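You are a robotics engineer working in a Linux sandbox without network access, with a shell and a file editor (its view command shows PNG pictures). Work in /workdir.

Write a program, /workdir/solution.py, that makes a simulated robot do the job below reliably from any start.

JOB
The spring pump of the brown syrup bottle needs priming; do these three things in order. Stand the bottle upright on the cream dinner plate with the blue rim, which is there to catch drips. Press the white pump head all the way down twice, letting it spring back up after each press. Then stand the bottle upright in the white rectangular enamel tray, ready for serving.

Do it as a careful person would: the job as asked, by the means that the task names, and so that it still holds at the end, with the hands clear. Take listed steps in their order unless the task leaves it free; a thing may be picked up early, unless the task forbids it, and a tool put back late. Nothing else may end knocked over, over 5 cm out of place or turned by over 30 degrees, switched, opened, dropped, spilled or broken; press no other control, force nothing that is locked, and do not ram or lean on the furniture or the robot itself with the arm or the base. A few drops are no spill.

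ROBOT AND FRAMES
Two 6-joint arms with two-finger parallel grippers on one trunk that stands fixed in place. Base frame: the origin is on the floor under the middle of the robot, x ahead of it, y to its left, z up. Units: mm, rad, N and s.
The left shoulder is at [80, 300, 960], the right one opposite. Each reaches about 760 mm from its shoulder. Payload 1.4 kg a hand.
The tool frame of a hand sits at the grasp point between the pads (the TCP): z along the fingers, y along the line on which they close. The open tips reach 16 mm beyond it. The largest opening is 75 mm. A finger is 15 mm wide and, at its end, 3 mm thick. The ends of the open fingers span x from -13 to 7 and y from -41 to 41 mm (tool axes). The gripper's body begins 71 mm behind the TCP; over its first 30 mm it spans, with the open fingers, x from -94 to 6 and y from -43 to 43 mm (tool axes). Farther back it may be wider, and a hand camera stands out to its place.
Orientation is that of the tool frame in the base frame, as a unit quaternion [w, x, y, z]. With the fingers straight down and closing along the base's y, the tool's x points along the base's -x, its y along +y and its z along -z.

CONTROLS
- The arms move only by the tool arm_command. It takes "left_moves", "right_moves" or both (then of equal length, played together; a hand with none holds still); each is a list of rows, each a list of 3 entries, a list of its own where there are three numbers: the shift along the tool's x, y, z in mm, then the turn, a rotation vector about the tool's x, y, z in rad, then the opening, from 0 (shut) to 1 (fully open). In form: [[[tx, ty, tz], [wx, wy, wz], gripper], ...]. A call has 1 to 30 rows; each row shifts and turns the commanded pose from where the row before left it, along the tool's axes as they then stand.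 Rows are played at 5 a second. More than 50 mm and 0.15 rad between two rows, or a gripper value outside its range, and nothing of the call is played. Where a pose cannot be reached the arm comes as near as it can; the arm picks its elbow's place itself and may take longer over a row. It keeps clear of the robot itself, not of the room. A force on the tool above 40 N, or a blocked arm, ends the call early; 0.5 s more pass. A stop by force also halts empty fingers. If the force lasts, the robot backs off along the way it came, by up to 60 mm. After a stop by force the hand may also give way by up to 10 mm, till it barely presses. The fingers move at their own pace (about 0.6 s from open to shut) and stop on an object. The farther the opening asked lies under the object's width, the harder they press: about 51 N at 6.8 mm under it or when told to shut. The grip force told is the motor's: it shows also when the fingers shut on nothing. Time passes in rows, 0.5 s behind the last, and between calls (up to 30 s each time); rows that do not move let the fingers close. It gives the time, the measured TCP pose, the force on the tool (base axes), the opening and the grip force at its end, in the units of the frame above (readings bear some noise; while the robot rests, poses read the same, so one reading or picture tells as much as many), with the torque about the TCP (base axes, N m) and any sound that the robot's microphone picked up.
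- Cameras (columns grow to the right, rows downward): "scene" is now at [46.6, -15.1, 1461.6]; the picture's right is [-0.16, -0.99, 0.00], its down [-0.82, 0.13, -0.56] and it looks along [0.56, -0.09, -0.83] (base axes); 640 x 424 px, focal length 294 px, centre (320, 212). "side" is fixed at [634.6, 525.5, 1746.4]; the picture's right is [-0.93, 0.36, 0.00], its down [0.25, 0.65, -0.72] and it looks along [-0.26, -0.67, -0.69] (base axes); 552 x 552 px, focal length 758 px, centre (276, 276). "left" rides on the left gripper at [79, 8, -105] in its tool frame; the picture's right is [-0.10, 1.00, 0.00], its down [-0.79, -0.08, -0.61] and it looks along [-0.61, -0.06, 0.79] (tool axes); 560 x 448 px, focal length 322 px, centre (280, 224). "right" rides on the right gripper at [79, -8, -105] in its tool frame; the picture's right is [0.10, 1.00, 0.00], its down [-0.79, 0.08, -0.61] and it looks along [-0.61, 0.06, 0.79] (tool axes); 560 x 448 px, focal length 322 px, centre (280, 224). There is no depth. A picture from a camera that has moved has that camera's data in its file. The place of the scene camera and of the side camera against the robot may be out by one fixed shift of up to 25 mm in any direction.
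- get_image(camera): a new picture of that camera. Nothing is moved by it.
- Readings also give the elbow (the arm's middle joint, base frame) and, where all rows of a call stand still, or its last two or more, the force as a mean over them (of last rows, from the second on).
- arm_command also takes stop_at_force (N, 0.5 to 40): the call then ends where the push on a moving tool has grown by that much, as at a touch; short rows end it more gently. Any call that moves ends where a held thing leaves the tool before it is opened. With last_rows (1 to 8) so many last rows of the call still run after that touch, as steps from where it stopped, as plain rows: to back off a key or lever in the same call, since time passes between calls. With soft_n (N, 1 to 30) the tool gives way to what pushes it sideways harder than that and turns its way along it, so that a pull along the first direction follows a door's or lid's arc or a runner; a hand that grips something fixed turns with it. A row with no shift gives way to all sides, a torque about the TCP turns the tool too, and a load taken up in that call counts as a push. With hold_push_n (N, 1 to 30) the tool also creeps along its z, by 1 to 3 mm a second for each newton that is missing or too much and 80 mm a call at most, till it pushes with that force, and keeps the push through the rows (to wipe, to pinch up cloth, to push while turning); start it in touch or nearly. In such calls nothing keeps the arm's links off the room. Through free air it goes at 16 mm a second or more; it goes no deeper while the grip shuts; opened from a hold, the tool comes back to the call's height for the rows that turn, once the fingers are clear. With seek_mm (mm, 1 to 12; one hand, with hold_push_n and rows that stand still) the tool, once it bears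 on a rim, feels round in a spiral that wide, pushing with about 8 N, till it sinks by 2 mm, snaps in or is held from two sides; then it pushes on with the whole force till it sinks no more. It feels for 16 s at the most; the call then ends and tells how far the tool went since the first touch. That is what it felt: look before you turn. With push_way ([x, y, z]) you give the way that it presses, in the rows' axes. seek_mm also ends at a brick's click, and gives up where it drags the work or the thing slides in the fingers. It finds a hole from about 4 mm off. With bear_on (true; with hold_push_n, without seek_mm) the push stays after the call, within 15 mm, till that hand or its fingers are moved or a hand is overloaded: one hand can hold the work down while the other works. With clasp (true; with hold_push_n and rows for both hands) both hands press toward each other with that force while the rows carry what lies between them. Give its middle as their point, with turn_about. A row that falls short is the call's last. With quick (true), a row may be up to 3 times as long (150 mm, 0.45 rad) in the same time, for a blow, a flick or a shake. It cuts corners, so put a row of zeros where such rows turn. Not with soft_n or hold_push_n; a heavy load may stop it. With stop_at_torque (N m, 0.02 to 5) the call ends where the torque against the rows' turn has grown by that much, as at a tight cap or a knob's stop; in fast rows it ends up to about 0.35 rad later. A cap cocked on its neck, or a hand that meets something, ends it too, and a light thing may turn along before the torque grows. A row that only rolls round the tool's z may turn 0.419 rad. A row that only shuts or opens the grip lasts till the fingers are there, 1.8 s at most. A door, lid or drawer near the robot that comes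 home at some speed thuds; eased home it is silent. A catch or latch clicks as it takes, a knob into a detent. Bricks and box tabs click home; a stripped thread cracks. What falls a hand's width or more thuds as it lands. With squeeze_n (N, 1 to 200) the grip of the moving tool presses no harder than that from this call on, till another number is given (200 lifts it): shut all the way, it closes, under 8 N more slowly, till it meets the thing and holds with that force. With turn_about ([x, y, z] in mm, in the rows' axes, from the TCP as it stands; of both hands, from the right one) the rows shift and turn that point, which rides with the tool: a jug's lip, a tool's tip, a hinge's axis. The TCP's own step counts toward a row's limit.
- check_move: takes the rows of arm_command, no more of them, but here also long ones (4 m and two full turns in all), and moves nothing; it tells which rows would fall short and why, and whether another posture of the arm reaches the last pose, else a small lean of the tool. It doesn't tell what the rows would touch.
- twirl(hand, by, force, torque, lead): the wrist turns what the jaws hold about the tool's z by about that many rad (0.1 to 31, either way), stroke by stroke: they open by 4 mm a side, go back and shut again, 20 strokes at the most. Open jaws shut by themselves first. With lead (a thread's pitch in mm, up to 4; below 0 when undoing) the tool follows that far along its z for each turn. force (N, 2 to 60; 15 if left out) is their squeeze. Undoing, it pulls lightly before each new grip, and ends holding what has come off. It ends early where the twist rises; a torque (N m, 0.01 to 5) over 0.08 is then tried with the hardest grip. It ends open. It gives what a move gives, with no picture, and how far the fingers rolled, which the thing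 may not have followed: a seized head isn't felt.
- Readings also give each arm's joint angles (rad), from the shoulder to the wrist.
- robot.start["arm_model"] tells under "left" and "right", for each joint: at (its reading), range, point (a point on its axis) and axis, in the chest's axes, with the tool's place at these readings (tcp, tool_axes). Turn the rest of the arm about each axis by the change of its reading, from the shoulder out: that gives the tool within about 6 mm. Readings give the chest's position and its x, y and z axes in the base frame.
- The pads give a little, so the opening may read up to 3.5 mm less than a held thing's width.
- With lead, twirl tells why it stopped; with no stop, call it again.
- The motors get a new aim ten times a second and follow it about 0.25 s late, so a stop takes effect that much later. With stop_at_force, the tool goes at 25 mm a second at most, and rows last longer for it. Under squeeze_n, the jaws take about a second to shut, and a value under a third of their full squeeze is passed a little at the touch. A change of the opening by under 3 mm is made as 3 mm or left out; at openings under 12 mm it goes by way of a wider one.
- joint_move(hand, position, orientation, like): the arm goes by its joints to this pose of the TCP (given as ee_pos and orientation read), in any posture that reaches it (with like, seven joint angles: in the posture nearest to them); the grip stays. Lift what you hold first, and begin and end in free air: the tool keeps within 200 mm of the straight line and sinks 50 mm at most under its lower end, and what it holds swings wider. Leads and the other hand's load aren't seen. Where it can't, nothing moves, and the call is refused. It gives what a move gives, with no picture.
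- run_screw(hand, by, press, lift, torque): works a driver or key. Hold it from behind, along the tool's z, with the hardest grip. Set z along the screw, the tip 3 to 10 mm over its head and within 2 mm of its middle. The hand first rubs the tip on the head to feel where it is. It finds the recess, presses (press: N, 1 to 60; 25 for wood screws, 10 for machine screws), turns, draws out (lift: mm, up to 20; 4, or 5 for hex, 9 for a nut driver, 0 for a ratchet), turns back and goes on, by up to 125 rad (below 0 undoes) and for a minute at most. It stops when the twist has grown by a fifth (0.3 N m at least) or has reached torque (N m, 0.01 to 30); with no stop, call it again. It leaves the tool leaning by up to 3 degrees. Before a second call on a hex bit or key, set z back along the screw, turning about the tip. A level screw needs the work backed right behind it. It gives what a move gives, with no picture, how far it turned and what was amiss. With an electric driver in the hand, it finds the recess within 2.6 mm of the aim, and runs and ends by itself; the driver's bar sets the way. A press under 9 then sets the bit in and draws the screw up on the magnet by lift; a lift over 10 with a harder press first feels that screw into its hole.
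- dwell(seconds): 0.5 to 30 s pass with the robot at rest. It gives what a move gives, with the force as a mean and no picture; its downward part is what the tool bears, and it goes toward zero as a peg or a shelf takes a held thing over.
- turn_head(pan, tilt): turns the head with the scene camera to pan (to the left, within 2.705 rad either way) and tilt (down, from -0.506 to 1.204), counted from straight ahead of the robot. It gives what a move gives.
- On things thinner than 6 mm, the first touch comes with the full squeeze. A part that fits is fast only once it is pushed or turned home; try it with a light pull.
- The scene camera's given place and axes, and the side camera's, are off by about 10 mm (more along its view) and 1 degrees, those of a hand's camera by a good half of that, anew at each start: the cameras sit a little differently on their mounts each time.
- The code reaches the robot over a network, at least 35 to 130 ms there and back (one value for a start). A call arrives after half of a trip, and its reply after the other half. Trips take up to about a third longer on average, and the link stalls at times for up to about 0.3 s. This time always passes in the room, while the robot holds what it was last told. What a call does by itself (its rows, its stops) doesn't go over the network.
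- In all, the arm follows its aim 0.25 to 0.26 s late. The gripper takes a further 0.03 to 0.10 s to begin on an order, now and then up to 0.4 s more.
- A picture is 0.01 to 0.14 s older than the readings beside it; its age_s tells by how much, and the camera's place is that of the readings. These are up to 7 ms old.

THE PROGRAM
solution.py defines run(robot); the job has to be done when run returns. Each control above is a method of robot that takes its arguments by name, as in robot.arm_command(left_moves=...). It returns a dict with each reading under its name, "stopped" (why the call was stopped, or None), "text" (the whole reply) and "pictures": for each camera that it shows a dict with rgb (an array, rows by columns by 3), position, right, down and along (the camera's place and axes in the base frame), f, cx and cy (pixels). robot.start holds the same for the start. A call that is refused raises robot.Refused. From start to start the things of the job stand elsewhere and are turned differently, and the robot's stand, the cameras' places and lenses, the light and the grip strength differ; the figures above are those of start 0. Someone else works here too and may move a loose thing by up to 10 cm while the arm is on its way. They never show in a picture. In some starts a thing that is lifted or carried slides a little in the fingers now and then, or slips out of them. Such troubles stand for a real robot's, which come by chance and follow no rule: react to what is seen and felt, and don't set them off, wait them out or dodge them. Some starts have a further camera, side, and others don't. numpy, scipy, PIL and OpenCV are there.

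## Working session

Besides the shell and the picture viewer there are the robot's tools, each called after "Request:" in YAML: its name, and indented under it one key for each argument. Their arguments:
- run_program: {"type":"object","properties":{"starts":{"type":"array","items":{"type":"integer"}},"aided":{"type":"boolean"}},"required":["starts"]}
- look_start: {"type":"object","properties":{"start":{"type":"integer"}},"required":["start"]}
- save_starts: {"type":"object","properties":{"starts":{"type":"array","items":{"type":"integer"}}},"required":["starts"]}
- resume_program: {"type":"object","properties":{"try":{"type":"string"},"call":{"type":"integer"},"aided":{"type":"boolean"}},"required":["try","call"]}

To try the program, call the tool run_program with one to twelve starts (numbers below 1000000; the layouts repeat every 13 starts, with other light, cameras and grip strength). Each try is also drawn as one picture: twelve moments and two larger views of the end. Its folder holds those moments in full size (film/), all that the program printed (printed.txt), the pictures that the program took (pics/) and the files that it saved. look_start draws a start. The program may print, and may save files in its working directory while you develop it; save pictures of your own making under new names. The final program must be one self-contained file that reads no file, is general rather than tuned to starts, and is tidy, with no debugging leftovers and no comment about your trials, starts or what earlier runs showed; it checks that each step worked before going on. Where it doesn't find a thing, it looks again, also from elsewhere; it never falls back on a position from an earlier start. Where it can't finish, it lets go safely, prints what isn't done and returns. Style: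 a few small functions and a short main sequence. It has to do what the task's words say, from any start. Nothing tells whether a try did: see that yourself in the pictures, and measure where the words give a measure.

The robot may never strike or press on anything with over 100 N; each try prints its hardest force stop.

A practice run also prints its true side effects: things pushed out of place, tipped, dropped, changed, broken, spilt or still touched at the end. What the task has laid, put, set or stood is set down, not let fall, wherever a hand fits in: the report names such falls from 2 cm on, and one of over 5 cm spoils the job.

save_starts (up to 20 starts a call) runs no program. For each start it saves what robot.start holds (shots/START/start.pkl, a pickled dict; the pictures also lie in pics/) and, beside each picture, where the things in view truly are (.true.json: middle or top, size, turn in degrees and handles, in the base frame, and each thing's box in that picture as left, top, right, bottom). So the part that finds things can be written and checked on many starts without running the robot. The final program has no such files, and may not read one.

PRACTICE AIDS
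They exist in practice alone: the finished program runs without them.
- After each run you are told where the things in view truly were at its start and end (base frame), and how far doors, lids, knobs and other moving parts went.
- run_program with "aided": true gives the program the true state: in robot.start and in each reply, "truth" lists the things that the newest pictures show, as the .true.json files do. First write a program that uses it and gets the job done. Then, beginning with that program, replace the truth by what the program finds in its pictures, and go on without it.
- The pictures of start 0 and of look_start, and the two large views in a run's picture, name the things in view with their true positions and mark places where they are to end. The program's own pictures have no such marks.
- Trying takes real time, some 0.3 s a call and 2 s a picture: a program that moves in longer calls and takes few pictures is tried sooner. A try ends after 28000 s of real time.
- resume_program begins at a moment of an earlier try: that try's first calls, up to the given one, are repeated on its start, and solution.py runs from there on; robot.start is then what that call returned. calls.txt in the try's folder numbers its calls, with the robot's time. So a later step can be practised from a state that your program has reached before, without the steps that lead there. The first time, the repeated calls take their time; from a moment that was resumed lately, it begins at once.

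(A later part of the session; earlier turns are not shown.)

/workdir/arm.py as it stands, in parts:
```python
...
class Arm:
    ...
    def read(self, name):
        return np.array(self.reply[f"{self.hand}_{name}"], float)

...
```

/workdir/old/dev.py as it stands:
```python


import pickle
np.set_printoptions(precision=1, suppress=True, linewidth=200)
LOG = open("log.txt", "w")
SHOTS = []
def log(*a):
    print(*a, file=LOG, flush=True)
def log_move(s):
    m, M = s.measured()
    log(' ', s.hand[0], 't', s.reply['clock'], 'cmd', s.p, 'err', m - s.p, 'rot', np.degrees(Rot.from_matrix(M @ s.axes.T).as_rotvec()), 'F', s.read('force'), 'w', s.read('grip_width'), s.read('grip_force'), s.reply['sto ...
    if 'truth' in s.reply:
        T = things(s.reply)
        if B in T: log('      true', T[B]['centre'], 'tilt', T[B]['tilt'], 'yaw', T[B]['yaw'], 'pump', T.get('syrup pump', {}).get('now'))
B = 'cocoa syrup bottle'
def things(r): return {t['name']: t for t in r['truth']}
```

```bash
cd /workdir && cat job.py dev.py
```

```text
# The job

CLEARANCE = 8.0  # of the fingertips over the pump head before a stroke


def find_bottle(arm, last, slack, sunk=None, wide=40):
    """The bottle near where it last was and the way from the TCP to its collar in upright axes, or None."""
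    view, tcp = arm.look()
    fit = fit_bottle(view, [last.collar], slack, last.lean, sunk)
    first = fit  # DEV
    if wide > 40 or fit.support < 0.55:
        offsets = grid(np.arange(-wide, wide + 1, 6.0), np.arange(-wide, wide + 1, 3.5), np.arange(-45, 46, 3.0))
        foot, _ = search_bottle(view, last.collar - GRIP * UP + offsets @ rotation("Z", arm.az).T, 90)
        ray = foot + GRIP * UP - view.place
        collars = [view.place + k * ray for k in (0.8, 0.87, 0.93, 1, 1.08, 1.16)]
        other = fit_bottle(view, collars, slack, last.lean, sunk)
        fit = other if other.support > fit.support + 0.03 else fit
    log_sight(arm, view, tcp, last, first, fit)  # DEV
    return (fit, leaning(fit.lean).T @ (fit.collar - tcp)) if fit.support > 0.45 else None


def sight(*args, **options):
    """Like find_bottle, with a second picture if need be."""
    found = find_bottle(*args, **options) or find_bottle(*args, **options)
    if not found:
        raise Setback("the hand's camera does not make out the bottle")
    return found


def face_bottle(arm, counter, az, pitch):
    """Bring the open hand down in front of the bottle and find it there; gives the way to its collar."""
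    collar, pitch = counter.foot + GRIP * UP + arm.offset, max(pitch, LOOK_PITCH)
    stands = [collar - back * heading(az) + 10 * UP for back in STANDOFFS]
    pairs = [(stand + rise * UP, stand) for rise in (90, 45, 0) for stand in stands]
    above, stand = next((pair for pair in pairs if arm.reaches(np.array(pair), az, pitch).all()), pairs[-1])
    arm.learn_mount()
    arm.approach = az
    arm.move(above, az, pitch)
    arm.learn_mount()
    arm.go(stand)
    fit, way = sight(arm, Fit(collar, np.zeros(2), 0, 0), 0.08, wide=110)
    arm.straighten(fit.lean)
    offset = arm.read("ee_pos") + way - GRIP * UP - counter.foot
    log("  offset", offset)  # DEV
    if np.linalg.norm(offset[:2]) > 75:
        raise Setback("the bottle has been moved")
    arm.offset = offset
    return way


def close_in(arm, way, goal, pitch, stations):
    """Steer the TCP by its camera to the place goal from the collar, stopping short by stations on the way."""
    stations = [short for short in stations if short < np.linalg.norm((way + goal)[:2]) - 15]
    for short, gain in [(short, 1.0) for short in (*stations, 0)] + [(0, 0.7)] * 5:
        last = Fit(arm.read("ee_pos") + way, np.zeros(2), 0, 0)
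        arm.go(arm.p + gain * (way + goal) - short * heading(arm.az), pitch if short < 100 else arm.pitch, 40)
        fit, way = sight(arm, last, 0.03)
        if np.linalg.norm(fit.collar - last.collar) > max(16, 0.55 * short):
            raise Setback("the bottle has been moved")
        if short > 60:
            arm.straighten(fit.lean)
        if short == 0 and abs(way + goal).max() < 4:
            break
    if np.linalg.norm(way + goal) > 7:
        raise Setback("the hand does not settle at the bottle")
    return fit, way


def confirm(arm, counter, way):
    """Make sure that the bottle stands where it was surveyed: seen there, or met with an offset met before."""
    arm.offset = arm.read("ee_pos") + way - GRIP * UP - counter.foot
    news = np.linalg.norm(arm.offset[:2] - arm.offsets, axis=1).min()
    arm.offsets.append(arm.offset[:2])
    log("  confirm", arm.offset, news)  # DEV
    if news > 30 and (np.linalg.norm(arm.offset[:2]) > 62 or glass_near(counter.look(), counter.foot, 15) is None):
        raise Setback("the bottle may have been moved")


def sight_held(arm):
    """How the bottle hangs in the fingers, and the way from the TCP to its collar once it is upright."""
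    view, tcp = arm.look()
    slides = grid([-5, 0, 5], [-5, 0, 5], -GRIP - np.arange(-4, 42, 3.0))
    finds = [(*search_bottle(view, tcp + slides @ leaning(lean).T, 90, lean), lean)
             for lean in grid(*[np.radians(np.arange(-28, 29, 7))] * 2)]
    fits = [fit_bottle(view, [foot + GRIP * leaning(lean)[:, 2]], 0.15, lean)
            for foot, _, lean in sorted(finds, key=lambda found: -found[1])[:8]]
    off_axis = [np.linalg.norm(np.cross(fit.collar - tcp, leaning(fit.lean)[:, 2])) for fit in fits]
    fit = fits[np.argmax([fit.support - 0.005 * off for fit, off in zip(fits, off_axis)])]
    log_sight(arm, view, tcp, fit, fit, fit)  # DEV
    return fit, leaning(fit.lean).T @ (fit.collar - tcp)


def slid(arm):
    """Whether the fingers have changed their opening since they took hold."""
    if arm.read("grip_width") < 6:
        arm.load = 0.0
        raise Setback("the bottle slipped out of the hand")
    return abs(arm.read("grip_width") - arm.width) > 1.2


def lift(arm, height):
    """Take up the bottle's weight and raise it."""
    for _ in range(25):
        arm.bear(at_height(arm.p[:2], height + arm.hang))
        if slid(arm) or arm.read("ee_pos")[2] > height + arm.hang - 4:
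            return
        if arm.load > 12:
            break
    raise Setback("the bottle does not come up")


def rehang(arm, height):
    """Raise a bottle that has slid in the fingers, and turn the hand till it hangs upright."""
    while slid(arm):
        arm.width = arm.read("grip_width")
        arm.move(arm.p)
    fit, way = sight_held(arm)
    arm.hang = -way[2]
    lift(arm, height)
    turn = rotation("Z", -arm.az) @ [*fit.lean, 0] / 6
    for _ in range(6):
        arm.skew = arm.skew - turn
        if not arm.reaches(arm.p, arm.az, arm.pitch):
            arm.skew = arm.skew + turn
            break
        arm.bear(at_height(arm.p[:2], height + arm.hang), gain=0.5)


def travel(arm, goal, az):
    """Carry the bottle level, as far as the arm reaches; True if that is near the goal."""
    start, first = arm.p, arm.az
    count = int(max(np.linalg.norm((goal - start)[:2]) / 30, abs(az - first) / 0.12)) + 1
    for share in np.arange(1, count + 2).clip(0, count) / count:
        if slid(arm):
            rehang(arm, goal[2])
        p, turned = at_height((start + (goal - start) * share)[:2], goal[2] + arm.hang), first + (az - first) * share
        if arm.reaches(p, turned, arm.pitch):
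            arm.bear(p, turned, 0.5)
    return np.linalg.norm((goal - arm.p)[:2]) < 15


def set_down(arm):
    """Lower the bottle until the hand no longer bears it."""
    for _ in range(30):
        if arm.load < 0.8:
            return arm.relax()
        arm.bear(arm.p - 50 * UP)
    raise Setback("the bottle does not come to stand")


def carry_bottle(counter, carry):
    """Take the bottle by its collar, bring it over its new place under the scene camera's eye, and set it down."""
    arm = carry.arm
    way = face_bottle(arm, counter, carry.pick_az, carry.pitch)
    confirm(arm, counter, close_in(arm, way, np.zeros(3), carry.pitch, (115, 65, 25))[1])
    home = at_height(arm.p[:2], arm.read("ee_pos")[2] + COUNTER + LIFT - counter.foot[2])
    spot, way = carry.spot, (carry.spot - counter.foot - 6 * heading(carry.put_az)) * [1, 1, 0]
    if not (arm.reaches(home, arm.az, arm.pitch) and arm.reaches(home + way, carry.put_az, arm.pitch)):
        raise Setback("the planned carry is out of reach")
    arm.width, counter.set_down = arm.grip(0), False
    if abs(arm.width - 2 * COLLAR + 1) > 3:
        raise Setback("the fingers missed the collar")
    lift(arm, home[2])
    for _ in range(3):
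        if not travel(arm, at_height((arm.p + way)[:2], home[2]), carry.put_az):
            travel(arm, home, carry.pick_az)
            raise Setback("the bottle's place is out of reach")
        log_true(counter.robot, "hover", spot)  # DEV
        spot, way = counter.follow(arm, spot)
        if np.linalg.norm(way) < 7:
            break
    set_down(arm)
    log_true(counter.robot, "down", spot)  # DEV
    slid(arm)
    counter.set_down = True


def turn_bottle(counter, turn):
    """Put the shut fingertips beside the spout and push it round."""
    arm = turn.arm
    way = face_bottle(arm, counter, turn.az, LOOK_PITCH)
    arm.grip(0)
    close_in(arm, way, turn.start, LOOK_PITCH, (50,))
    start = arm.p
    arm.go(start + turn.end - turn.start, step=20)
    arm.go(start - 30 * heading(turn.az))


def move_bottle(arms, counter, goals):
    move = plan_move(arms, counter, goals)
    (turn_bottle if isinstance(move, Turn) else carry_bottle)(counter, move)


def stroke(arm, counter, fit, goal):
    """Press ever harder, with the fingertips kept mid-head, until the camera sees them sink no more; let up."""
    above, aim, depths, astray = arm.p, arm.p[:2], [-CLEARANCE] * 3, 0
    try:
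        while depths[-1] < STROKE - 5 or np.ptp(depths[-3:]) > 1.5:
            if astray > 1:
                raise Setback("the fingertips are off the pump head")
            if arm.load < -34:
                raise Setback("the pump head does not go down")
            arm.load -= 2.0
            arm.move(at_height(aim, arm.read("ee_pos")[2]))
            found = find_bottle(arm, fit, 0.03, np.clip(depths[-1] + 2, 0, STROKE))
            if found:
                miss = found[1] + goal
                aim = aim + np.clip(0.4 * miss[:2], -3, 3)
                astray = 0 if np.linalg.norm(miss[:2]) < HEAD and miss[2] < CLEARANCE + STROKE + 9 else astray + 1
                if not astray:
                    fit, depths = found[0], depths + [miss[2] - CLEARANCE]
    finally:
        sunk = depths[-1] - depths[:5][-1]
        counter.strokes += int(sunk > STROKE - 2 or depths[-1] >= STROKE - 5 and np.ptp(depths[-2:]) <= 1.5)
        log("  STROKES", counter.strokes, np.array(depths))  # DEV
    arm.relax(above)
    arm.go(above)


def press_pump(counter, press):
    """Put the shut fingertips over the pump head and make the strokes that are still due."""
    arm, pitch, az = press
    way = face_bottle(arm, counter, az, pitch)
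    arm.grip(0)
    goal = (HEAD_TOP - GRIP + CLEARANCE) * UP + 2 * heading(az) - tool_axes(az, pitch) @ FINGERTIP
    fit, way = close_in(arm, way, goal, pitch, (110, 55))
    confirm(arm, counter, way)
    while counter.strokes < 2:
        stroke(arm, counter, fit, goal)
        if sight(arm, fit, 0.03, 0.0)[0].sunk > 5:
            raise Setback("the pump head has not sprung back")
        if counter.strokes < 2:
            fit, way = close_in(arm, -goal, goal, pitch, ())


def withdraw(arm):
    """Set down what is held, let go, draw the hand back and up, and park it."""
    if arm.approach is not None and arm.p[2] < 1250:
        if arm.load > 0:
            set_down(arm)
        arm.relax()
        arm.grip(0.75)
        arm.grip(1)
        for shift in [-40 * heading(arm.az) + 4 * UP] * 3 + [45 * UP] * 2:
            pitches = [arm.pitch + more for more in (0, 0.08, 0.16)]
            pitches = [pitch for pitch in pitches if arm.reaches(arm.p + shift, arm.az, pitch)]
            if pitches:
                arm.move(arm.p + shift, pitch=pitches[0])
    arm.approach = None
    arm.park()


def stand_on_plate(arms, counter):
    """True if the bottle stands on the plate with its nozzle over it; otherwise one move toward that."""
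    plate, nozzle = counter.plate, counter.foot + NOZZLE * heading(counter.spout)
    if counter.set_down and plate.distance(counter.foot) < -84 and plate.distance(nozzle) < -12:
        return True
    move_bottle(arms, counter, plate_goals(arms, counter))


def prime(arms, counter):
    """True if the pump has had its two strokes; otherwise they are made, over the plate."""
    if counter.strokes >= 2:
        return True
    if stand_on_plate(arms, counter):
        press_pump(counter, plan_press(arms, counter))


def stand_in_tray(arms, counter):
    """True if the bottle stands in the tray, clear of its walls; otherwise one move toward that."""
    if counter.set_down and counter.tray.distance(counter.foot) < -BODY - 14:
        return True
    move_bottle(arms, counter, tray_goals(counter.tray))


def persist(step, arms, counter, tries=12):
    """Clear the hands, look and work at a step, until a look shows that it is done."""
    for left in range(tries, -1, -1):
        try:
            for arm in arms:
                withdraw(arm)
            if left:
                counter.survey()
                if step(arms, counter):
                    return True
        except (Setback, counter.robot.Refused) as setback:
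            print(f"Setback: {setback}.")
            log("SETBACK", setback)  # DEV
            for arm in arms:
                arm.failures += [] if arm.approach is None else [arm.approach]
    return False


def run(robot):
    dev_start(robot)  # DEV
    arms, counter = [Arm(robot, hand) for hand in SIDE], Counter(robot)
    steps = {"stand the bottle on the plate": stand_on_plate, "press the pump twice": prime,
             "stand the bottle in the tray": stand_in_tray}
    for done, step in enumerate(steps.values()):
        if not persist(step, arms, counter):
            print("Not done:", "; ".join(list(steps)[done:]))
            return
    print("The bottle is primed and stands in the tray.")


import pickle, time
np.set_printoptions(precision=1, suppress=True, linewidth=200)
LOG = open("log.txt", "w")
KEPT = open("kept.pkl", "wb")
SHOTS = open("shots.pkl", "wb")
B = "cocoa syrup bottle"
TRUE, COUNT = {}, [0]
def log(*a):
    print(*a, file=LOG, flush=True)
def log_curve(s): pass
def keep(tag, item):
    pass
def dev_start(robot):
    def wrapped(name):
        f = getattr(robot, name)
        def g(**k):
            r = f(**k); COUNT[0] += 1
            if "truth" in r:
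                for t in r["truth"]:
                    if t["name"] in TRUE and t["name"] != B and "centre" in t and np.linalg.norm(np.subtract(t["centre"], TRUE[t["name"]]["centre"])) > 2.5 and "pump" not in t["name"]:
                        log("  MOVED", COUNT[0], t["name"], TRUE[t["name"]]["centre"], t["centre"])
                TRUE.update({t["name"]: t for t in r["truth"]})
            if name == "get_image":
                pickle.dump(dict(n=COUNT[0], camera=k["camera"], true={n: TRUE.get(n) for n in (B, "dirty plate", "enamel tray", "syrup pump")}, reads={a: b for a, b in r.items() if a.startswith(("left_", "right_"))}), SHOTS); SHOTS.flush()
            return r
        setattr(robot, name, g)
    for name in ("joint_move", "arm_command", "get_image", "turn_head", "dwell"): wrapped(name)
def truth_text():
    if B not in TRUE: return ""
    t = TRUE[B]
    return "| true %s tilt %s yaw %s pump %s" % (t["centre"], t["tilt"], t["yaw"], TRUE.get("syrup pump", {}).get("now"))
def log_move(s):
    heard = [l for l in s.reply["text"].split("\n") if "sound" in l or "hear" in l]
    log("   ", COUNT[0], s.hand[0], "t", s.reply["clock"], "p", s.p, "az %.0f pi %.0f" % (np.degrees(s.az), np.degrees(s.pitch)), "err", s.read("ee_pos") - s.p, "load %.1f" % s.load,
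        "w", s.read("grip_width"), s.reply["stopped"] or "", heard or "", truth_text())
def log_sight(arm, view, tcp, last, first, fit):
    T = rotation("Z", -arm.az)
    log("  sight", COUNT[0], T @ leaning(fit.lean).T @ (fit.collar - tcp), "jump", T @ (fit.collar - last.collar), "lean", np.degrees(T[:2, :2] @ fit.lean), "sunk %.1f sup %.2f (first %.2f)" % (fit.sunk, fit.support, first.support), truth_text())
    pickle.dump(dict(n=COUNT[0], hand=arm.hand, az=arm.az, pitch=arm.pitch, load=arm.load, place=view.place, axes=view.axes, hidden=np.packbits(view.hidden), tcp=tcp, last=tuple(last), fit=tuple(fit), true=TRUE.get(B), pump=TRUE.get("syrup pump")), KEPT); KEPT.flush()
def log_survey(c):
    log("SURVEY", COUNT[0], "foot", c.foot, "spout %.0f" % np.degrees(c.spout), "plate", c.plate.middle, "tray", c.tray.middle, "rel plate", (c.foot - c.plate.middle)[:2], "rel tray", (c.foot - c.tray.middle)[:2])
    if B in TRUE and "dirty plate" in TRUE and "enamel tray" in TRUE:
        log("   true rel plate", np.subtract(TRUE[B]["centre"], TRUE["dirty plate"]["centre"])[:2], "rel tray", np.subtract(TRUE[B]["centre"], TRUE["enamel tray"]["centre"])[:2], truth_text())
def log_true(robot, tag, spot):
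    log("  " + tag, "spot", spot, "rel plate", np.subtract(TRUE[B]["centre"], TRUE["dirty plate"]["centre"])[:2] if "dirty plate" in TRUE else "", "rel tray", np.subtract(TRUE[B]["centre"], TRUE["enamel tray"]["centre"])[:2] if "enamel tray" in TRUE else "")
def log_plan(cost, move, plans):
    if hasattr(move, "spot"): log("  plan cost %.1f" % min(cost, 99), move.arm.hand, np.degrees(move[1:4]), move.spot, [round(float(p[0]), 1) for p in plans])
    else: log("  TURN cost %.1f" % cost, move.arm.hand, "%.0f" % np.degrees(move.az), move.start, move.end, [round(float(p[0]), 1) for p in plans])
```

Request:
run_program:
  starts: [58]
  aided: true

```text
start 58: the program ran to its end; ended at 174 s after 227 calls; force stops 0; side effects: none; picture: runs/024_start58/film.png
truly, at the start (base frame, mm): cocoa syrup bottle middle [632.0, -68.0, 977.0], turned -88.0 degrees; dirty plate middle [561.0, -295.0, 912.0], turned -92.0 degrees; syrup pump middle [609.0, -69.0, 1080.0], slid to -0.0 (shut 0.0, open 16.0); enamel tray middle [527.0, 213.0, 915.0], turned -103.0 degrees; top kitchen drawer middle [610.0, 473.0, 752.0], slid to 0.0 (shut 0.0, open 432.0); right window cupboard door middle [408.0, -404.0, 504.0], turned to 0.0 degrees (shut 0.0, open 88.0)
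truly, at the end (base frame, mm): cocoa syrup bottle middle [526.0, 196.0, 981.0], turned -109.0 degrees; dirty plate middle [561.0, -295.0, 912.0], turned -92.0 degrees; syrup pump middle [504.0, 204.0, 1084.0], slid to -0.0 (shut 0.0, open 16.0); enamel tray middle [527.0, 213.0, 915.0], turned -103.0 degrees
truly, parts that move: syrup pump slides from 0 (shut) to 16 (open) mm: -0 at the start, -0 to 16 on the way, -0 at the end; top kitchen drawer slides from 0 (shut) to 432 (open) mm: 0 at the start, 0 to 0 on the way, 0 at the end; right window cupboard door turns from 0 (shut) to 88 (open) degrees: 0 at the start, 0 to 0 on the way, 0 at the end
The bottle is primed and stands in the tray.
```

```bash
cd /workdir && ls runs | tail -3 && python3 sm.py 024; grep -E "plan|TURN|SURVEY|SETBACK|STROKES" runs/024_start58/log.txt | head -40
```

```text
023_start58
023_start6
024_start58
runs/024_start58 Cr0/65>15(t115); P 0.7 right [30. 35.]; K1:15.4(true 16.0); K2:15.6(true 16.0); Cr0/30>65(t96)
SURVEY 4 foot [660.1 -84.  900. ] spout -180 plate [ 584.1 -310.5  905. ] tray [551.4 202.9 907. ] rel plate [ 76.  226.5] rel tray [ 108.7 -286.9]
  plan cost 10.1 right [ 0. 65. 15.] [ 591.6 -323.5  905. ] [10.1, 11.0, 12.6]
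SURVEY 76 foot [ 589.2 -323.4  905. ] spout 126 plate [ 584.1 -310.9  905. ] tray [551.5 202.7 907. ] rel plate [  5.2 -12.4] rel tray [  37.7 -526.1]
SURVEY 77 foot [ 589.4 -323.5  905. ] spout 126 plate [ 584.1 -310.9  905. ] tray [551.4 202.9 907. ] rel plate [  5.4 -12.5] rel tray [  38.  -526.4]
  press plan cost 0.7 right [30. 35.]
  STROKES 1 [-8.  -8.  -8.  -1.2 -1.2 -1.   2.   4.9  8.7  9.3 13.2 15.1 15.2 15.4]
  STROKES 2 [-8.  -8.  -8.  -1.4 -1.3 -0.4  2.1  4.8  8.4 11.  13.3 15.4 15.5 15.6]
SURVEY 161 foot [ 589.2 -323.3  905. ] spout 126 plate [ 582.9 -309.8  905. ] tray [551.9 202.1 907. ] rel plate [  6.3 -13.6] rel tray [  37.3 -525.4]
SURVEY 162 foot [ 589.4 -323.5  905. ] spout 126 plate [ 582.7 -309.9  905. ] tray [551.5 202.9 907. ] rel plate [  6.7 -13.6] rel tray [  37.9 -526.4]
  plan cost 2.6 right [ 0. 30. 65.] [547.1 183.4 907. ] [2.6]
SURVEY 227 foot [553.8 185.7 907. ] spout 160 plate [ 583.  -310.7  905. ] tray [550.9 201.3 907. ] rel plate [-29.2 496.4] rel tray [  2.9 -15.6]
```

View /workdir/runs/024_start58/film.png

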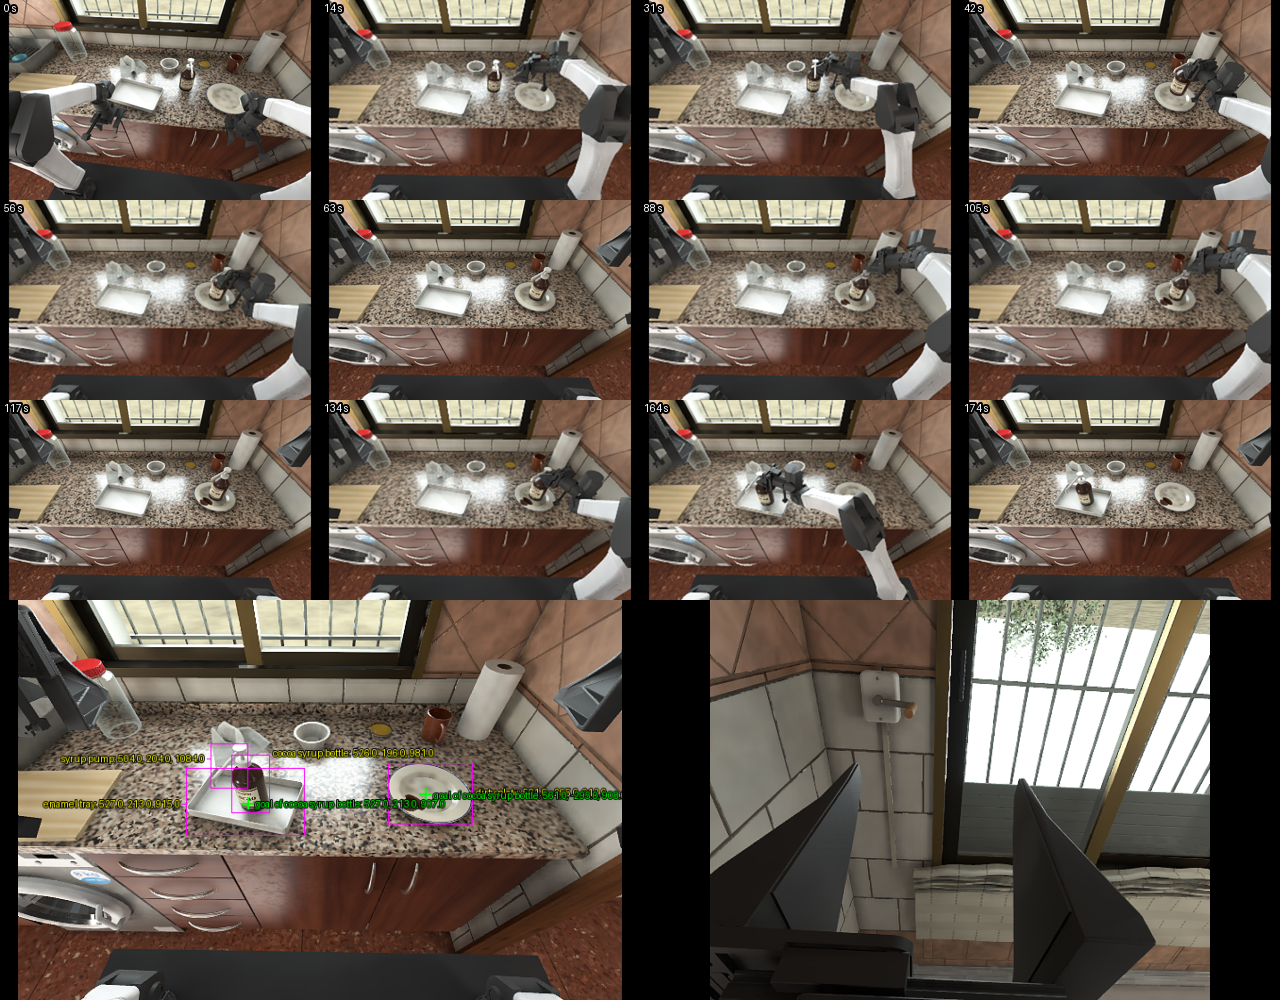

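```bash
cd /workdir && mkdir -p old/ctx7 && cp vis.py scene.py arm.py plan.py job.py dev.py old/ctx7/ && ./build.sh final && grep -nE "DEV|log\(|log_|keep\(|truth|pickle|open\(" solution.py; awk 'length>120' solution.py | wc -l; python3 - <<'E'
import ast,builtins
src=open('solution.py').read()
t=ast.parse(src)
defs=set()
for n in t.body:
    if isinstance(n,(ast.FunctionDef,ast.ClassDef)): defs.add(n.name)
    elif isinstance(n,ast.Assign):
        for x in ast.walk(n):
            if isinstance(x,ast.Name) and isinstance(x.ctx,ast.Store): defs.add(x.id)
used={x.id for x in ast.walk(t) if isinstance(x,ast.Name) and isinstance(x.ctx,ast.Load)}
print("unused",defs-used)
stores={x.id for x in ast.walk(t) if isinstance(x,ast.Name) and isinstance(x.ctx,ast.Store)}|{a.arg for x in ast.walk(t) if isinstance(x,ast.arguments) for a in x.args+x.kwonlyargs+([x.vararg] if x.vararg else [])+([x.kwarg] if x.kwarg else [])}|{x.name for x in ast.walk(t) if isinstance(x,(ast.FunctionDef,ast.ClassDef,ast.ExceptHandler))}
print("undefined",used-stores-set(dir(builtins)))
E
cp solution.py old/ctx7/solution_final.py
```

```text
1062 solution.py
127:    return blur(np.log(rgb + 25), 0.6)
173:    red = np.log(soft[..., 0] / soft[..., 1])
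179:    return ramp(np.log(soft.max(2) / soft.min(2)), 0.3, 0.15) * ramp(soft.mean(2), 0.6 * white, white)
199:    grey = view.visible(blur(np.log(view.rgb.mean(2) + 25), 1.0))
320:    grey = blur(np.log(view.rgb.mean(2) + 25), 0.7)
327:    tone = np.log(view.rgb + 25)
0
unused {'run'}
undefined {'cv2', 'namedtuple', 'np', 'Rot'}
```

Request:
run_program:
  starts: [100,101,102,103,104,105,106,107,108,109,110,111]

```text
start 100: the program ran to its end; ended at 244 s after 300 calls; force stops 0; side effects: none; picture: runs/025_start100/film.png
truly, at the start (base frame, mm): cocoa syrup bottle middle [472.0, 55.0, 977.0], turned 19.0 degrees; dirty plate middle [467.0, -273.0, 912.0], turned -82.0 degrees; syrup pump middle [479.0, 33.0, 1080.0], slid to -0.0 (shut 0.0, open 16.0); enamel tray middle [502.0, 351.0, 915.0], turned -31.0 degrees; left window cupboard door middle [408.0, 189.0, 503.0], turned to 0.0 degrees (shut 0.0, open 100.0); right window cupboard door middle [408.0, -254.0, 504.0], turned to 0.0 degrees (shut 0.0, open 88.0)
truly, at the end (base frame, mm): cocoa syrup bottle middle [493.0, 349.0, 981.0], turned 142.0 degrees; dirty plate middle [467.0, -273.0, 912.0], turned -82.0 degrees; syrup pump middle [507.0, 367.0, 1084.0], slid to -0.0 (shut 0.0, open 16.0); enamel tray middle [502.0, 351.0, 915.0], turned -31.0 degrees
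truly, parts that move: syrup pump slides from 0 (shut) to 16 (open) mm: -0 at the start, -0 to 16 on the way, -0 at the end; left window cupboard door turns from 0 (shut) to 100 (open) degrees: 0 at the start, 0 to 0 on the way, 0 at the end; right window cupboard door turns from 0 (shut) to 88 (open) degrees: 0 at the start, 0 to 0 on the way, 0 at the end; top kitchen drawer slides from 0 (shut) to 432 (open) mm: 0 at the start, 0 to 0 on the way, 0 at the end
Setback: the bottle has been moved.
The bottle is primed and stands in the tray.

start 101: the program ran to its end; ended at 323 s after 381 calls; force stops 0; side effects: none; picture: runs/025_start101/film.png
truly, at the start (base frame, mm): cocoa syrup bottle middle [504.0, 22.0, 977.0], turned -137.0 degrees; dirty plate middle [542.0, -326.0, 912.0], turned -62.0 degrees; syrup pump middle [488.0, 39.0, 1080.0], slid to -0.0 (shut 0.0, open 16.0); enamel tray middle [572.0, 254.0, 915.0], turned 12.0 degrees; left window cupboard door middle [408.0, 239.0, 503.0], turned to 0.0 degrees (shut 0.0, open 100.0); right window cupboard door middle [408.0, -204.0, 504.0], turned to 0.0 degrees (shut 0.0, open 88.0)
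truly, at the end (base frame, mm): cocoa syrup bottle middle [560.0, 248.0, 981.0], turned 142.0 degrees; dirty plate middle [542.0, -326.0, 912.0], turned -62.0 degrees; syrup pump middle [574.0, 266.0, 1084.0], slid to -0.0 (shut 0.0, open 16.0); enamel tray middle [572.0, 254.0, 915.0], turned 12.0 degrees
truly, parts that move: syrup pump slides from 0 (shut) to 16 (open) mm: -0 at the start, -0 to 16 on the way, -0 at the end; left window cupboard door turns from 0 (shut) to 100 (open) degrees: 0 at the start, 0 to 0 on the way, 0 at the end; right window cupboard door turns from 0 (shut) to 88 (open) degrees: 0 at the start, 0 to 0 on the way, 0 at the end
Setback: the bottle may have been moved.
The bottle is primed and stands in the tray.

start 102: the program ran to its end; ended at 291 s after 355 calls; force stops 0; side effects: none; picture: runs/025_start102/film.png
truly, at the start (base frame, mm): cocoa syrup bottle middle [541.0, -45.0, 977.0], turned 65.0 degrees; dirty plate middle [689.0, -293.0, 912.0], turned 30.0 degrees; syrup pump middle [562.0, -55.0, 1080.0], slid to -0.0 (shut 0.0, open 16.0); enamel tray middle [592.0, 277.0, 915.0], turned 9.0 degrees; right window cupboard door middle [508.0, -304.0, 504.0], turned to 0.0 degrees (shut 0.0, open 88.0)
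truly, at the end (base frame, mm): cocoa syrup bottle middle [587.0, 277.0, 981.0], turned 129.0 degrees; dirty plate middle [689.0, -293.0, 912.0], turned 30.0 degrees; syrup pump middle [605.0, 292.0, 1084.0], slid to -0.0 (shut 0.0, open 16.0); enamel tray middle [592.0, 277.0, 915.0], turned 9.0 degrees
truly, parts that move: syrup pump slides from 0 (shut) to 16 (open) mm: -0 at the start, -0 to 16 on the way, -0 at the end; right window cupboard door turns from 0 (shut) to 88 (open) degrees: 0 at the start, 0 to 0 on the way, 0 at the end; shutter crank turns from 0 (shut) to 3600 (open) degrees: 2614.7 at the start, 2614.7 to 2614.7 on the way, 2614.7 at the end; top kitchen drawer slides from 0 (shut) to 432 (open) mm: 0 at the start, 0 to 0 on the way, 0 at the end
Setback: stopped (right hand): the arm was blocked (hand on something outside); the commanded pose is now the measured one.
The bottle is primed and stands in the tray.

start 103: the program ran to its end; ended at 170 s after 224 calls; force stops 0; side effects: none; picture: runs/025_start103/film.png
truly, at the start (base frame, mm): cocoa syrup bottle middle [662.0, 89.0, 977.0], turned 22.0 degrees; dirty plate middle [434.0, -157.0, 912.0], turned -75.0 degrees; syrup pump middle [670.0, 68.0, 1080.0], slid to -0.0 (shut 0.0, open 16.0); enamel tray middle [473.0, 210.0, 915.0], turned -72.0 degrees; dirty mug middle [771.0, -230.0, 948.0], turned 180.0 degrees; kitchen roll middle [830.0, -390.0, 1015.0], turned -90.0 degrees; tin of board oil middle [810.0, -50.0, 911.0], turned -90.0 degrees
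truly, at the end (base frame, mm): cocoa syrup bottle middle [459.0, 204.0, 981.0], turned 10.0 degrees; dirty plate middle [434.0, -157.0, 912.0], turned -75.0 degrees; syrup pump middle [463.0, 181.0, 1084.0], slid to -0.0 (shut 0.0, open 16.0); enamel tray middle [473.0, 210.0, 915.0], turned -72.0 degrees
truly, parts that move: syrup pump slides from 0 (shut) to 16 (open) mm: -0 at the start, -0 to 16 on the way, -0 at the end
The bottle is primed and stands in the tray.

start 104: the program ran to its end; ended at 319 s after 347 calls; force stops 0; side effects: none; picture: runs/025_start104/film.png
truly, at the start (base frame, mm): cocoa syrup bottle middle [421.0, -81.0, 977.0], turned -73.0 degrees; dirty plate middle [505.0, -417.0, 912.0], turned 173.0 degrees; syrup pump middle [399.0, -88.0, 1080.0], slid to -0.0 (shut 0.0, open 16.0); enamel tray middle [496.0, 88.0, 915.0], turned -7.0 degrees
truly, at the end (base frame, mm): cocoa syrup bottle middle [492.0, 87.0, 981.0], turned 57.0 degrees; dirty plate middle [505.0, -417.0, 912.0], turned 173.0 degrees; syrup pump middle [511.0, 74.0, 1084.0], slid to -0.0 (shut 0.0, open 16.0); enamel tray middle [496.0, 88.0, 915.0], turned -7.0 degrees
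truly, parts that move: syrup pump slides from 0 (shut) to 16 (open) mm: -0 at the start, -0 to 16 on the way, -0 at the end
Setback: the bottle has been moved.
The bottle is primed and stands in the tray.

start 105: the program ran to its end; ended at 311 s after 381 calls; force stops 0; side effects: none; picture: runs/025_start105/film.png
truly, at the start (base frame, mm): cocoa syrup bottle middle [504.0, -47.0, 977.0], turned -62.0 degrees; dirty plate middle [584.0, -318.0, 912.0], turned 125.0 degrees; syrup pump middle [484.0, -58.0, 1080.0], slid to -0.0 (shut 0.0, open 16.0); enamel tray middle [496.0, 313.0, 915.0], turned -51.0 degrees; left window cupboard door middle [408.0, 239.0, 503.0], turned to 0.0 degrees (shut 0.0, open 100.0); right window cupboard door middle [408.0, -204.0, 504.0], turned to 0.0 degrees (shut 0.0, open 88.0)
truly, at the end (base frame, mm): cocoa syrup bottle middle [493.0, 309.0, 981.0], turned 131.0 degrees; dirty plate middle [584.0, -318.0, 912.0], turned 125.0 degrees; syrup pump middle [511.0, 324.0, 1084.0], slid to -0.0 (shut 0.0, open 16.0); enamel tray middle [496.0, 313.0, 915.0], turned -51.0 degrees
truly, parts that move: syrup pump slides from 0 (shut) to 16 (open) mm: -0 at the start, -0 to 16 on the way, -0 at the end; left window cupboard door turns from 0 (shut) to 100 (open) degrees: 0 at the start, 0 to 0 on the way, 0 at the end; right window cupboard door turns from 0 (shut) to 88 (open) degrees: 0 at the start, 0 to 0 on the way, 0 at the end
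The bottle is primed and stands in the tray.

start 106: the program ran to its end; ended at 220 s after 287 calls; force stops 0; side effects: none; picture: runs/025_start106/film.png
truly, at the start (base frame, mm): cocoa syrup bottle middle [501.0, 35.0, 977.0], turned 20.0 degrees; dirty plate middle [606.0, -176.0, 912.0], turned 163.0 degrees; syrup pump middle [509.0, 13.0, 1080.0], slid to -0.0 (shut 0.0, open 16.0); enamel tray middle [494.0, 437.0, 915.0], turned -83.0 degrees; right window cupboard door middle [408.0, -304.0, 504.0], turned to 0.0 degrees (shut 0.0, open 88.0); left window cupboard door middle [408.0, 139.0, 503.0], turned to 0.0 degrees (shut 0.0, open 100.0); top kitchen drawer middle [610.0, 573.0, 752.0], slid to 0.0 (shut 0.0, open 432.0)
truly, at the end (base frame, mm): cocoa syrup bottle middle [498.0, 442.0, 981.0], turned 143.0 degrees; dirty plate middle [606.0, -176.0, 912.0], turned 163.0 degrees; syrup pump middle [512.0, 460.0, 1084.0], slid to -0.0 (shut 0.0, open 16.0); enamel tray middle [494.0, 437.0, 915.0], turned -83.0 degrees
truly, parts that move: syrup pump slides from 0 (shut) to 16 (open) mm: -0 at the start, -0 to 16 on the way, -0 at the end; right window cupboard door turns from 0 (shut) to 88 (open) degrees: 0 at the start, 0 to 0 on the way, 0 at the end; left window cupboard door turns from 0 (shut) to 100 (open) degrees: 0 at the start, 0 to 0 on the way, 0 at the end; top kitchen drawer slides from 0 (shut) to 432 (open) mm: 0 at the start, 0 to 0 on the way, 0 at the end
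The bottle is primed and stands in the tray.

start 107: the program ran to its end; ended at 179 s after 222 calls; force stops 0; side effects: none; picture: runs/025_start107/film.png
truly, at the start (base frame, mm): cocoa syrup bottle middle [485.0, 40.0, 977.0], turned -147.0 degrees; dirty plate middle [600.0, -278.0, 912.0], turned 91.0 degrees; syrup pump middle [473.0, 59.0, 1080.0], slid to -0.0 (shut 0.0, open 16.0); enamel tray middle [473.0, 305.0, 915.0], turned -72.0 degrees; right window cupboard door middle [408.0, -304.0, 504.0], turned to 0.0 degrees (shut 0.0, open 88.0); left window cupboard door middle [408.0, 139.0, 503.0], turned to 0.0 degrees (shut 0.0, open 100.0)
truly, at the end (base frame, mm): cocoa syrup bottle middle [489.0, 266.0, 981.0], turned -137.0 degrees; dirty plate middle [600.0, -278.0, 912.0], turned 91.0 degrees; syrup pump middle [473.0, 283.0, 1084.0], slid to -0.0 (shut 0.0, open 16.0); enamel tray middle [473.0, 305.0, 915.0], turned -72.0 degrees
truly, parts that move: syrup pump slides from 0 (shut) to 16 (open) mm: -0 at the start, -0 to 16 on the way, -0 at the end; right window cupboard door turns from 0 (shut) to 88 (open) degrees: 0 at the start, 0 to 0 on the way, 0 at the end; left window cupboard door turns from 0 (shut) to 100 (open) degrees: 0 at the start, 0 to 0 on the way, 0 at the end; shutter crank turns from 0 (shut) to 3600 (open) degrees: 2614.7 at the start, 2614.7 to 2614.7 on the way, 2614.7 at the end; top kitchen drawer slides from 0 (shut) to 432 (open) mm: 0 at the start, 0 to 0 on the way, 0 at the end
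The bottle is primed and stands in the tray.

start 108: the program ran to its end; ended at 242 s after 300 calls; force stops 0; side effects: none; picture: runs/025_start108/film.png
truly, at the start (base frame, mm): cocoa syrup bottle middle [608.0, -24.0, 977.0], turned 89.0 degrees; dirty plate middle [473.0, -305.0, 912.0], turned 95.0 degrees; syrup pump middle [631.0, -24.0, 1080.0], slid to -0.0 (shut 0.0, open 16.0); enamel tray middle [459.0, 285.0, 915.0], turned 43.0 degrees; top kitchen drawer middle [560.0, 523.0, 752.0], slid to 0.0 (shut 0.0, open 432.0)
truly, at the end (base frame, mm): cocoa syrup bottle middle [441.0, 271.0, 981.0], turned 109.0 degrees; dirty plate middle [473.0, -305.0, 912.0], turned 95.0 degrees; syrup pump middle [463.0, 278.0, 1084.0], slid to -0.0 (shut 0.0, open 16.0); enamel tray middle [459.0, 285.0, 915.0], turned 43.0 degrees
truly, parts that move: syrup pump slides from 0 (shut) to 16 (open) mm: -0 at the start, -0 to 16 on the way, -0 at the end; top kitchen drawer slides from 0 (shut) to 432 (open) mm: 0 at the start, 0 to 0 on the way, 0 at the end
Setback: the hand's camera does not make out the bottle.
The bottle is primed and stands in the tray.

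start 109: the program ran to its end; ended at 293 s after 342 calls; force stops 0; side effects: none; picture: runs/025_start109/film.png
truly, at the start (base frame, mm): cocoa syrup bottle middle [638.0, 77.0, 977.0], turned 152.0 degrees; dirty plate middle [517.0, -259.0, 912.0], turned 86.0 degrees; syrup pump middle [649.0, 97.0, 1080.0], slid to -0.0 (shut 0.0, open 16.0); enamel tray middle [496.0, 319.0, 915.0], turned -134.0 degrees; right window cupboard door middle [408.0, -254.0, 504.0], turned to 0.0 degrees (shut 0.0, open 88.0); top kitchen drawer middle [610.0, 623.0, 752.0], slid to 0.0 (shut 0.0, open 432.0); left window cupboard door middle [408.0, 189.0, 503.0], turned to 0.0 degrees (shut 0.0, open 100.0)
truly, at the end (base frame, mm): cocoa syrup bottle middle [498.0, 317.0, 981.0], turned 136.0 degrees; dirty plate middle [517.0, -259.0, 912.0], turned 86.0 degrees; syrup pump middle [514.0, 333.0, 1084.0], slid to -0.0 (shut 0.0, open 16.0); enamel tray middle [496.0, 319.0, 915.0], turned -134.0 degrees
truly, parts that move: syrup pump slides from 0 (shut) to 16 (open) mm: -0 at the start, -0 to 16 on the way, -0 at the end; right window cupboard door turns from 0 (shut) to 88 (open) degrees: 0 at the start, 0 to 0 on the way, 0 at the end; top kitchen drawer slides from 0 (shut) to 432 (open) mm: 0 at the start, 0 to 0 on the way, 0 at the end; left window cupboard door turns from 0 (shut) to 100 (open) degrees: 0 at the start, 0 to 0 on the way, 0 at the end
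The bottle is primed and stands in the tray.

start 110: the program ran to its end; ended at 180 s after 219 calls; force stops 0; side effects: none; picture: runs/025_start110/film.png
truly, at the start (base frame, mm): cocoa syrup bottle middle [632.0, -68.0, 977.0], turned -88.0 degrees; dirty plate middle [561.0, -295.0, 912.0], turned -92.0 degrees; syrup pump middle [609.0, -69.0, 1080.0], slid to -0.0 (shut 0.0, open 16.0); enamel tray middle [527.0, 213.0, 915.0], turned -103.0 degrees; top kitchen drawer middle [610.0, 473.0, 752.0], slid to 0.0 (shut 0.0, open 432.0); right window cupboard door middle [408.0, -404.0, 504.0], turned to 0.0 degrees (shut 0.0, open 88.0)
truly, at the end (base frame, mm): cocoa syrup bottle middle [527.0, 194.0, 981.0], turned -109.0 degrees; dirty plate middle [561.0, -295.0, 912.0], turned -92.0 degrees; syrup pump middle [505.0, 201.0, 1084.0], slid to -0.0 (shut 0.0, open 16.0); enamel tray middle [527.0, 213.0, 915.0], turned -103.0 degrees
truly, parts that move: syrup pump slides from 0 (shut) to 16 (open) mm: -0 at the start, -0 to 16 on the way, -0 at the end; top kitchen drawer slides from 0 (shut) to 432 (open) mm: 0 at the start, 0 to 0 on the way, 0 at the end; right window cupboard door turns from 0 (shut) to 88 (open) degrees: 0 at the start, 0 to 0 on the way, 0 at the end
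The bottle is primed and stands in the tray.

start 111: the program ran to its end; ended at 219 s after 283 calls; force stops 0; side effects: none; picture: runs/025_start111/film.png
truly, at the start (base frame, mm): cocoa syrup bottle middle [463.0, -53.0, 977.0], turned 86.0 degrees; dirty plate middle [581.0, -341.0, 912.0], turned -166.0 degrees; syrup pump middle [486.0, -55.0, 1080.0], slid to -0.0 (shut 0.0, open 16.0); enamel tray middle [515.0, 361.0, 915.0], turned -119.0 degrees; right window cupboard door middle [408.0, -304.0, 504.0], turned to 0.0 degrees (shut 0.0, open 88.0); top kitchen drawer middle [610.0, 573.0, 752.0], slid to 0.0 (shut 0.0, open 432.0); left window cupboard door middle [408.0, 139.0, 503.0], turned to 0.0 degrees (shut 0.0, open 100.0)
truly, at the end (base frame, mm): cocoa syrup bottle middle [511.0, 356.0, 981.0], turned 144.0 degrees; dirty plate middle [581.0, -341.0, 912.0], turned -166.0 degrees; syrup pump middle [525.0, 375.0, 1084.0], slid to -0.0 (shut 0.0, open 16.0); enamel tray middle [515.0, 361.0, 915.0], turned -119.0 degrees
truly, parts that move: syrup pump slides from 0 (shut) to 16 (open) mm: -0 at the start, -0 to 16 on the way, -0 at the end; right window cupboard door turns from 0 (shut) to 88 (open) degrees: 0 at the start, 0 to 0 on the way, 0 at the end; top kitchen drawer slides from 0 (shut) to 432 (open) mm: 0 at the start, 0 to 0 on the way, 0 at the end; left window cupboard door turns from 0 (shut) to 100 (open) degrees: 0 at the start, 0 to 0 on the way, 0 at the end
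The bottle is primed and stands in the tray.
```

```bash
cd /workdir && ls runs/025_start102 runs/025_start102/film | head -40; ls runs/025_start102/pics | head -8; ls runs/025_start102/pics | wc -l; sed -n 1,12p runs/025_start102/calls.txt | cut -c1-260; grep -n -i "block" runs/025_start102/calls.txt | cut -c1-300
```

```text
runs/025_start102:
calls.txt
film
film.png
pics
printed.txt
solution.py

runs/025_start102/film:
00_0s.png
01_17s.png
02_40s.png
03_59s.png
04_80s.png
05_106s.png
06_133s.png
07_175s.png
08_203s.png
09_232s.png
10_287s.png
11_291s.png
000_left.json
000_left.png
000_right.json
000_right.png
000_scene.json
000_scene.png
000_side.json
000_side.png
154
1 1.2 s joint_move
2 2.6 s joint_move
3 3.7 s turn_head
4 3.8 s get_image
5 6.0 s get_image
6 7.1 s joint_move
7 7.2 s get_image
8 8.1 s joint_move
9 8.9 s joint_move
10 9.0 s get_image
11 11.4 s joint_move
12 12.2 s joint_move
```

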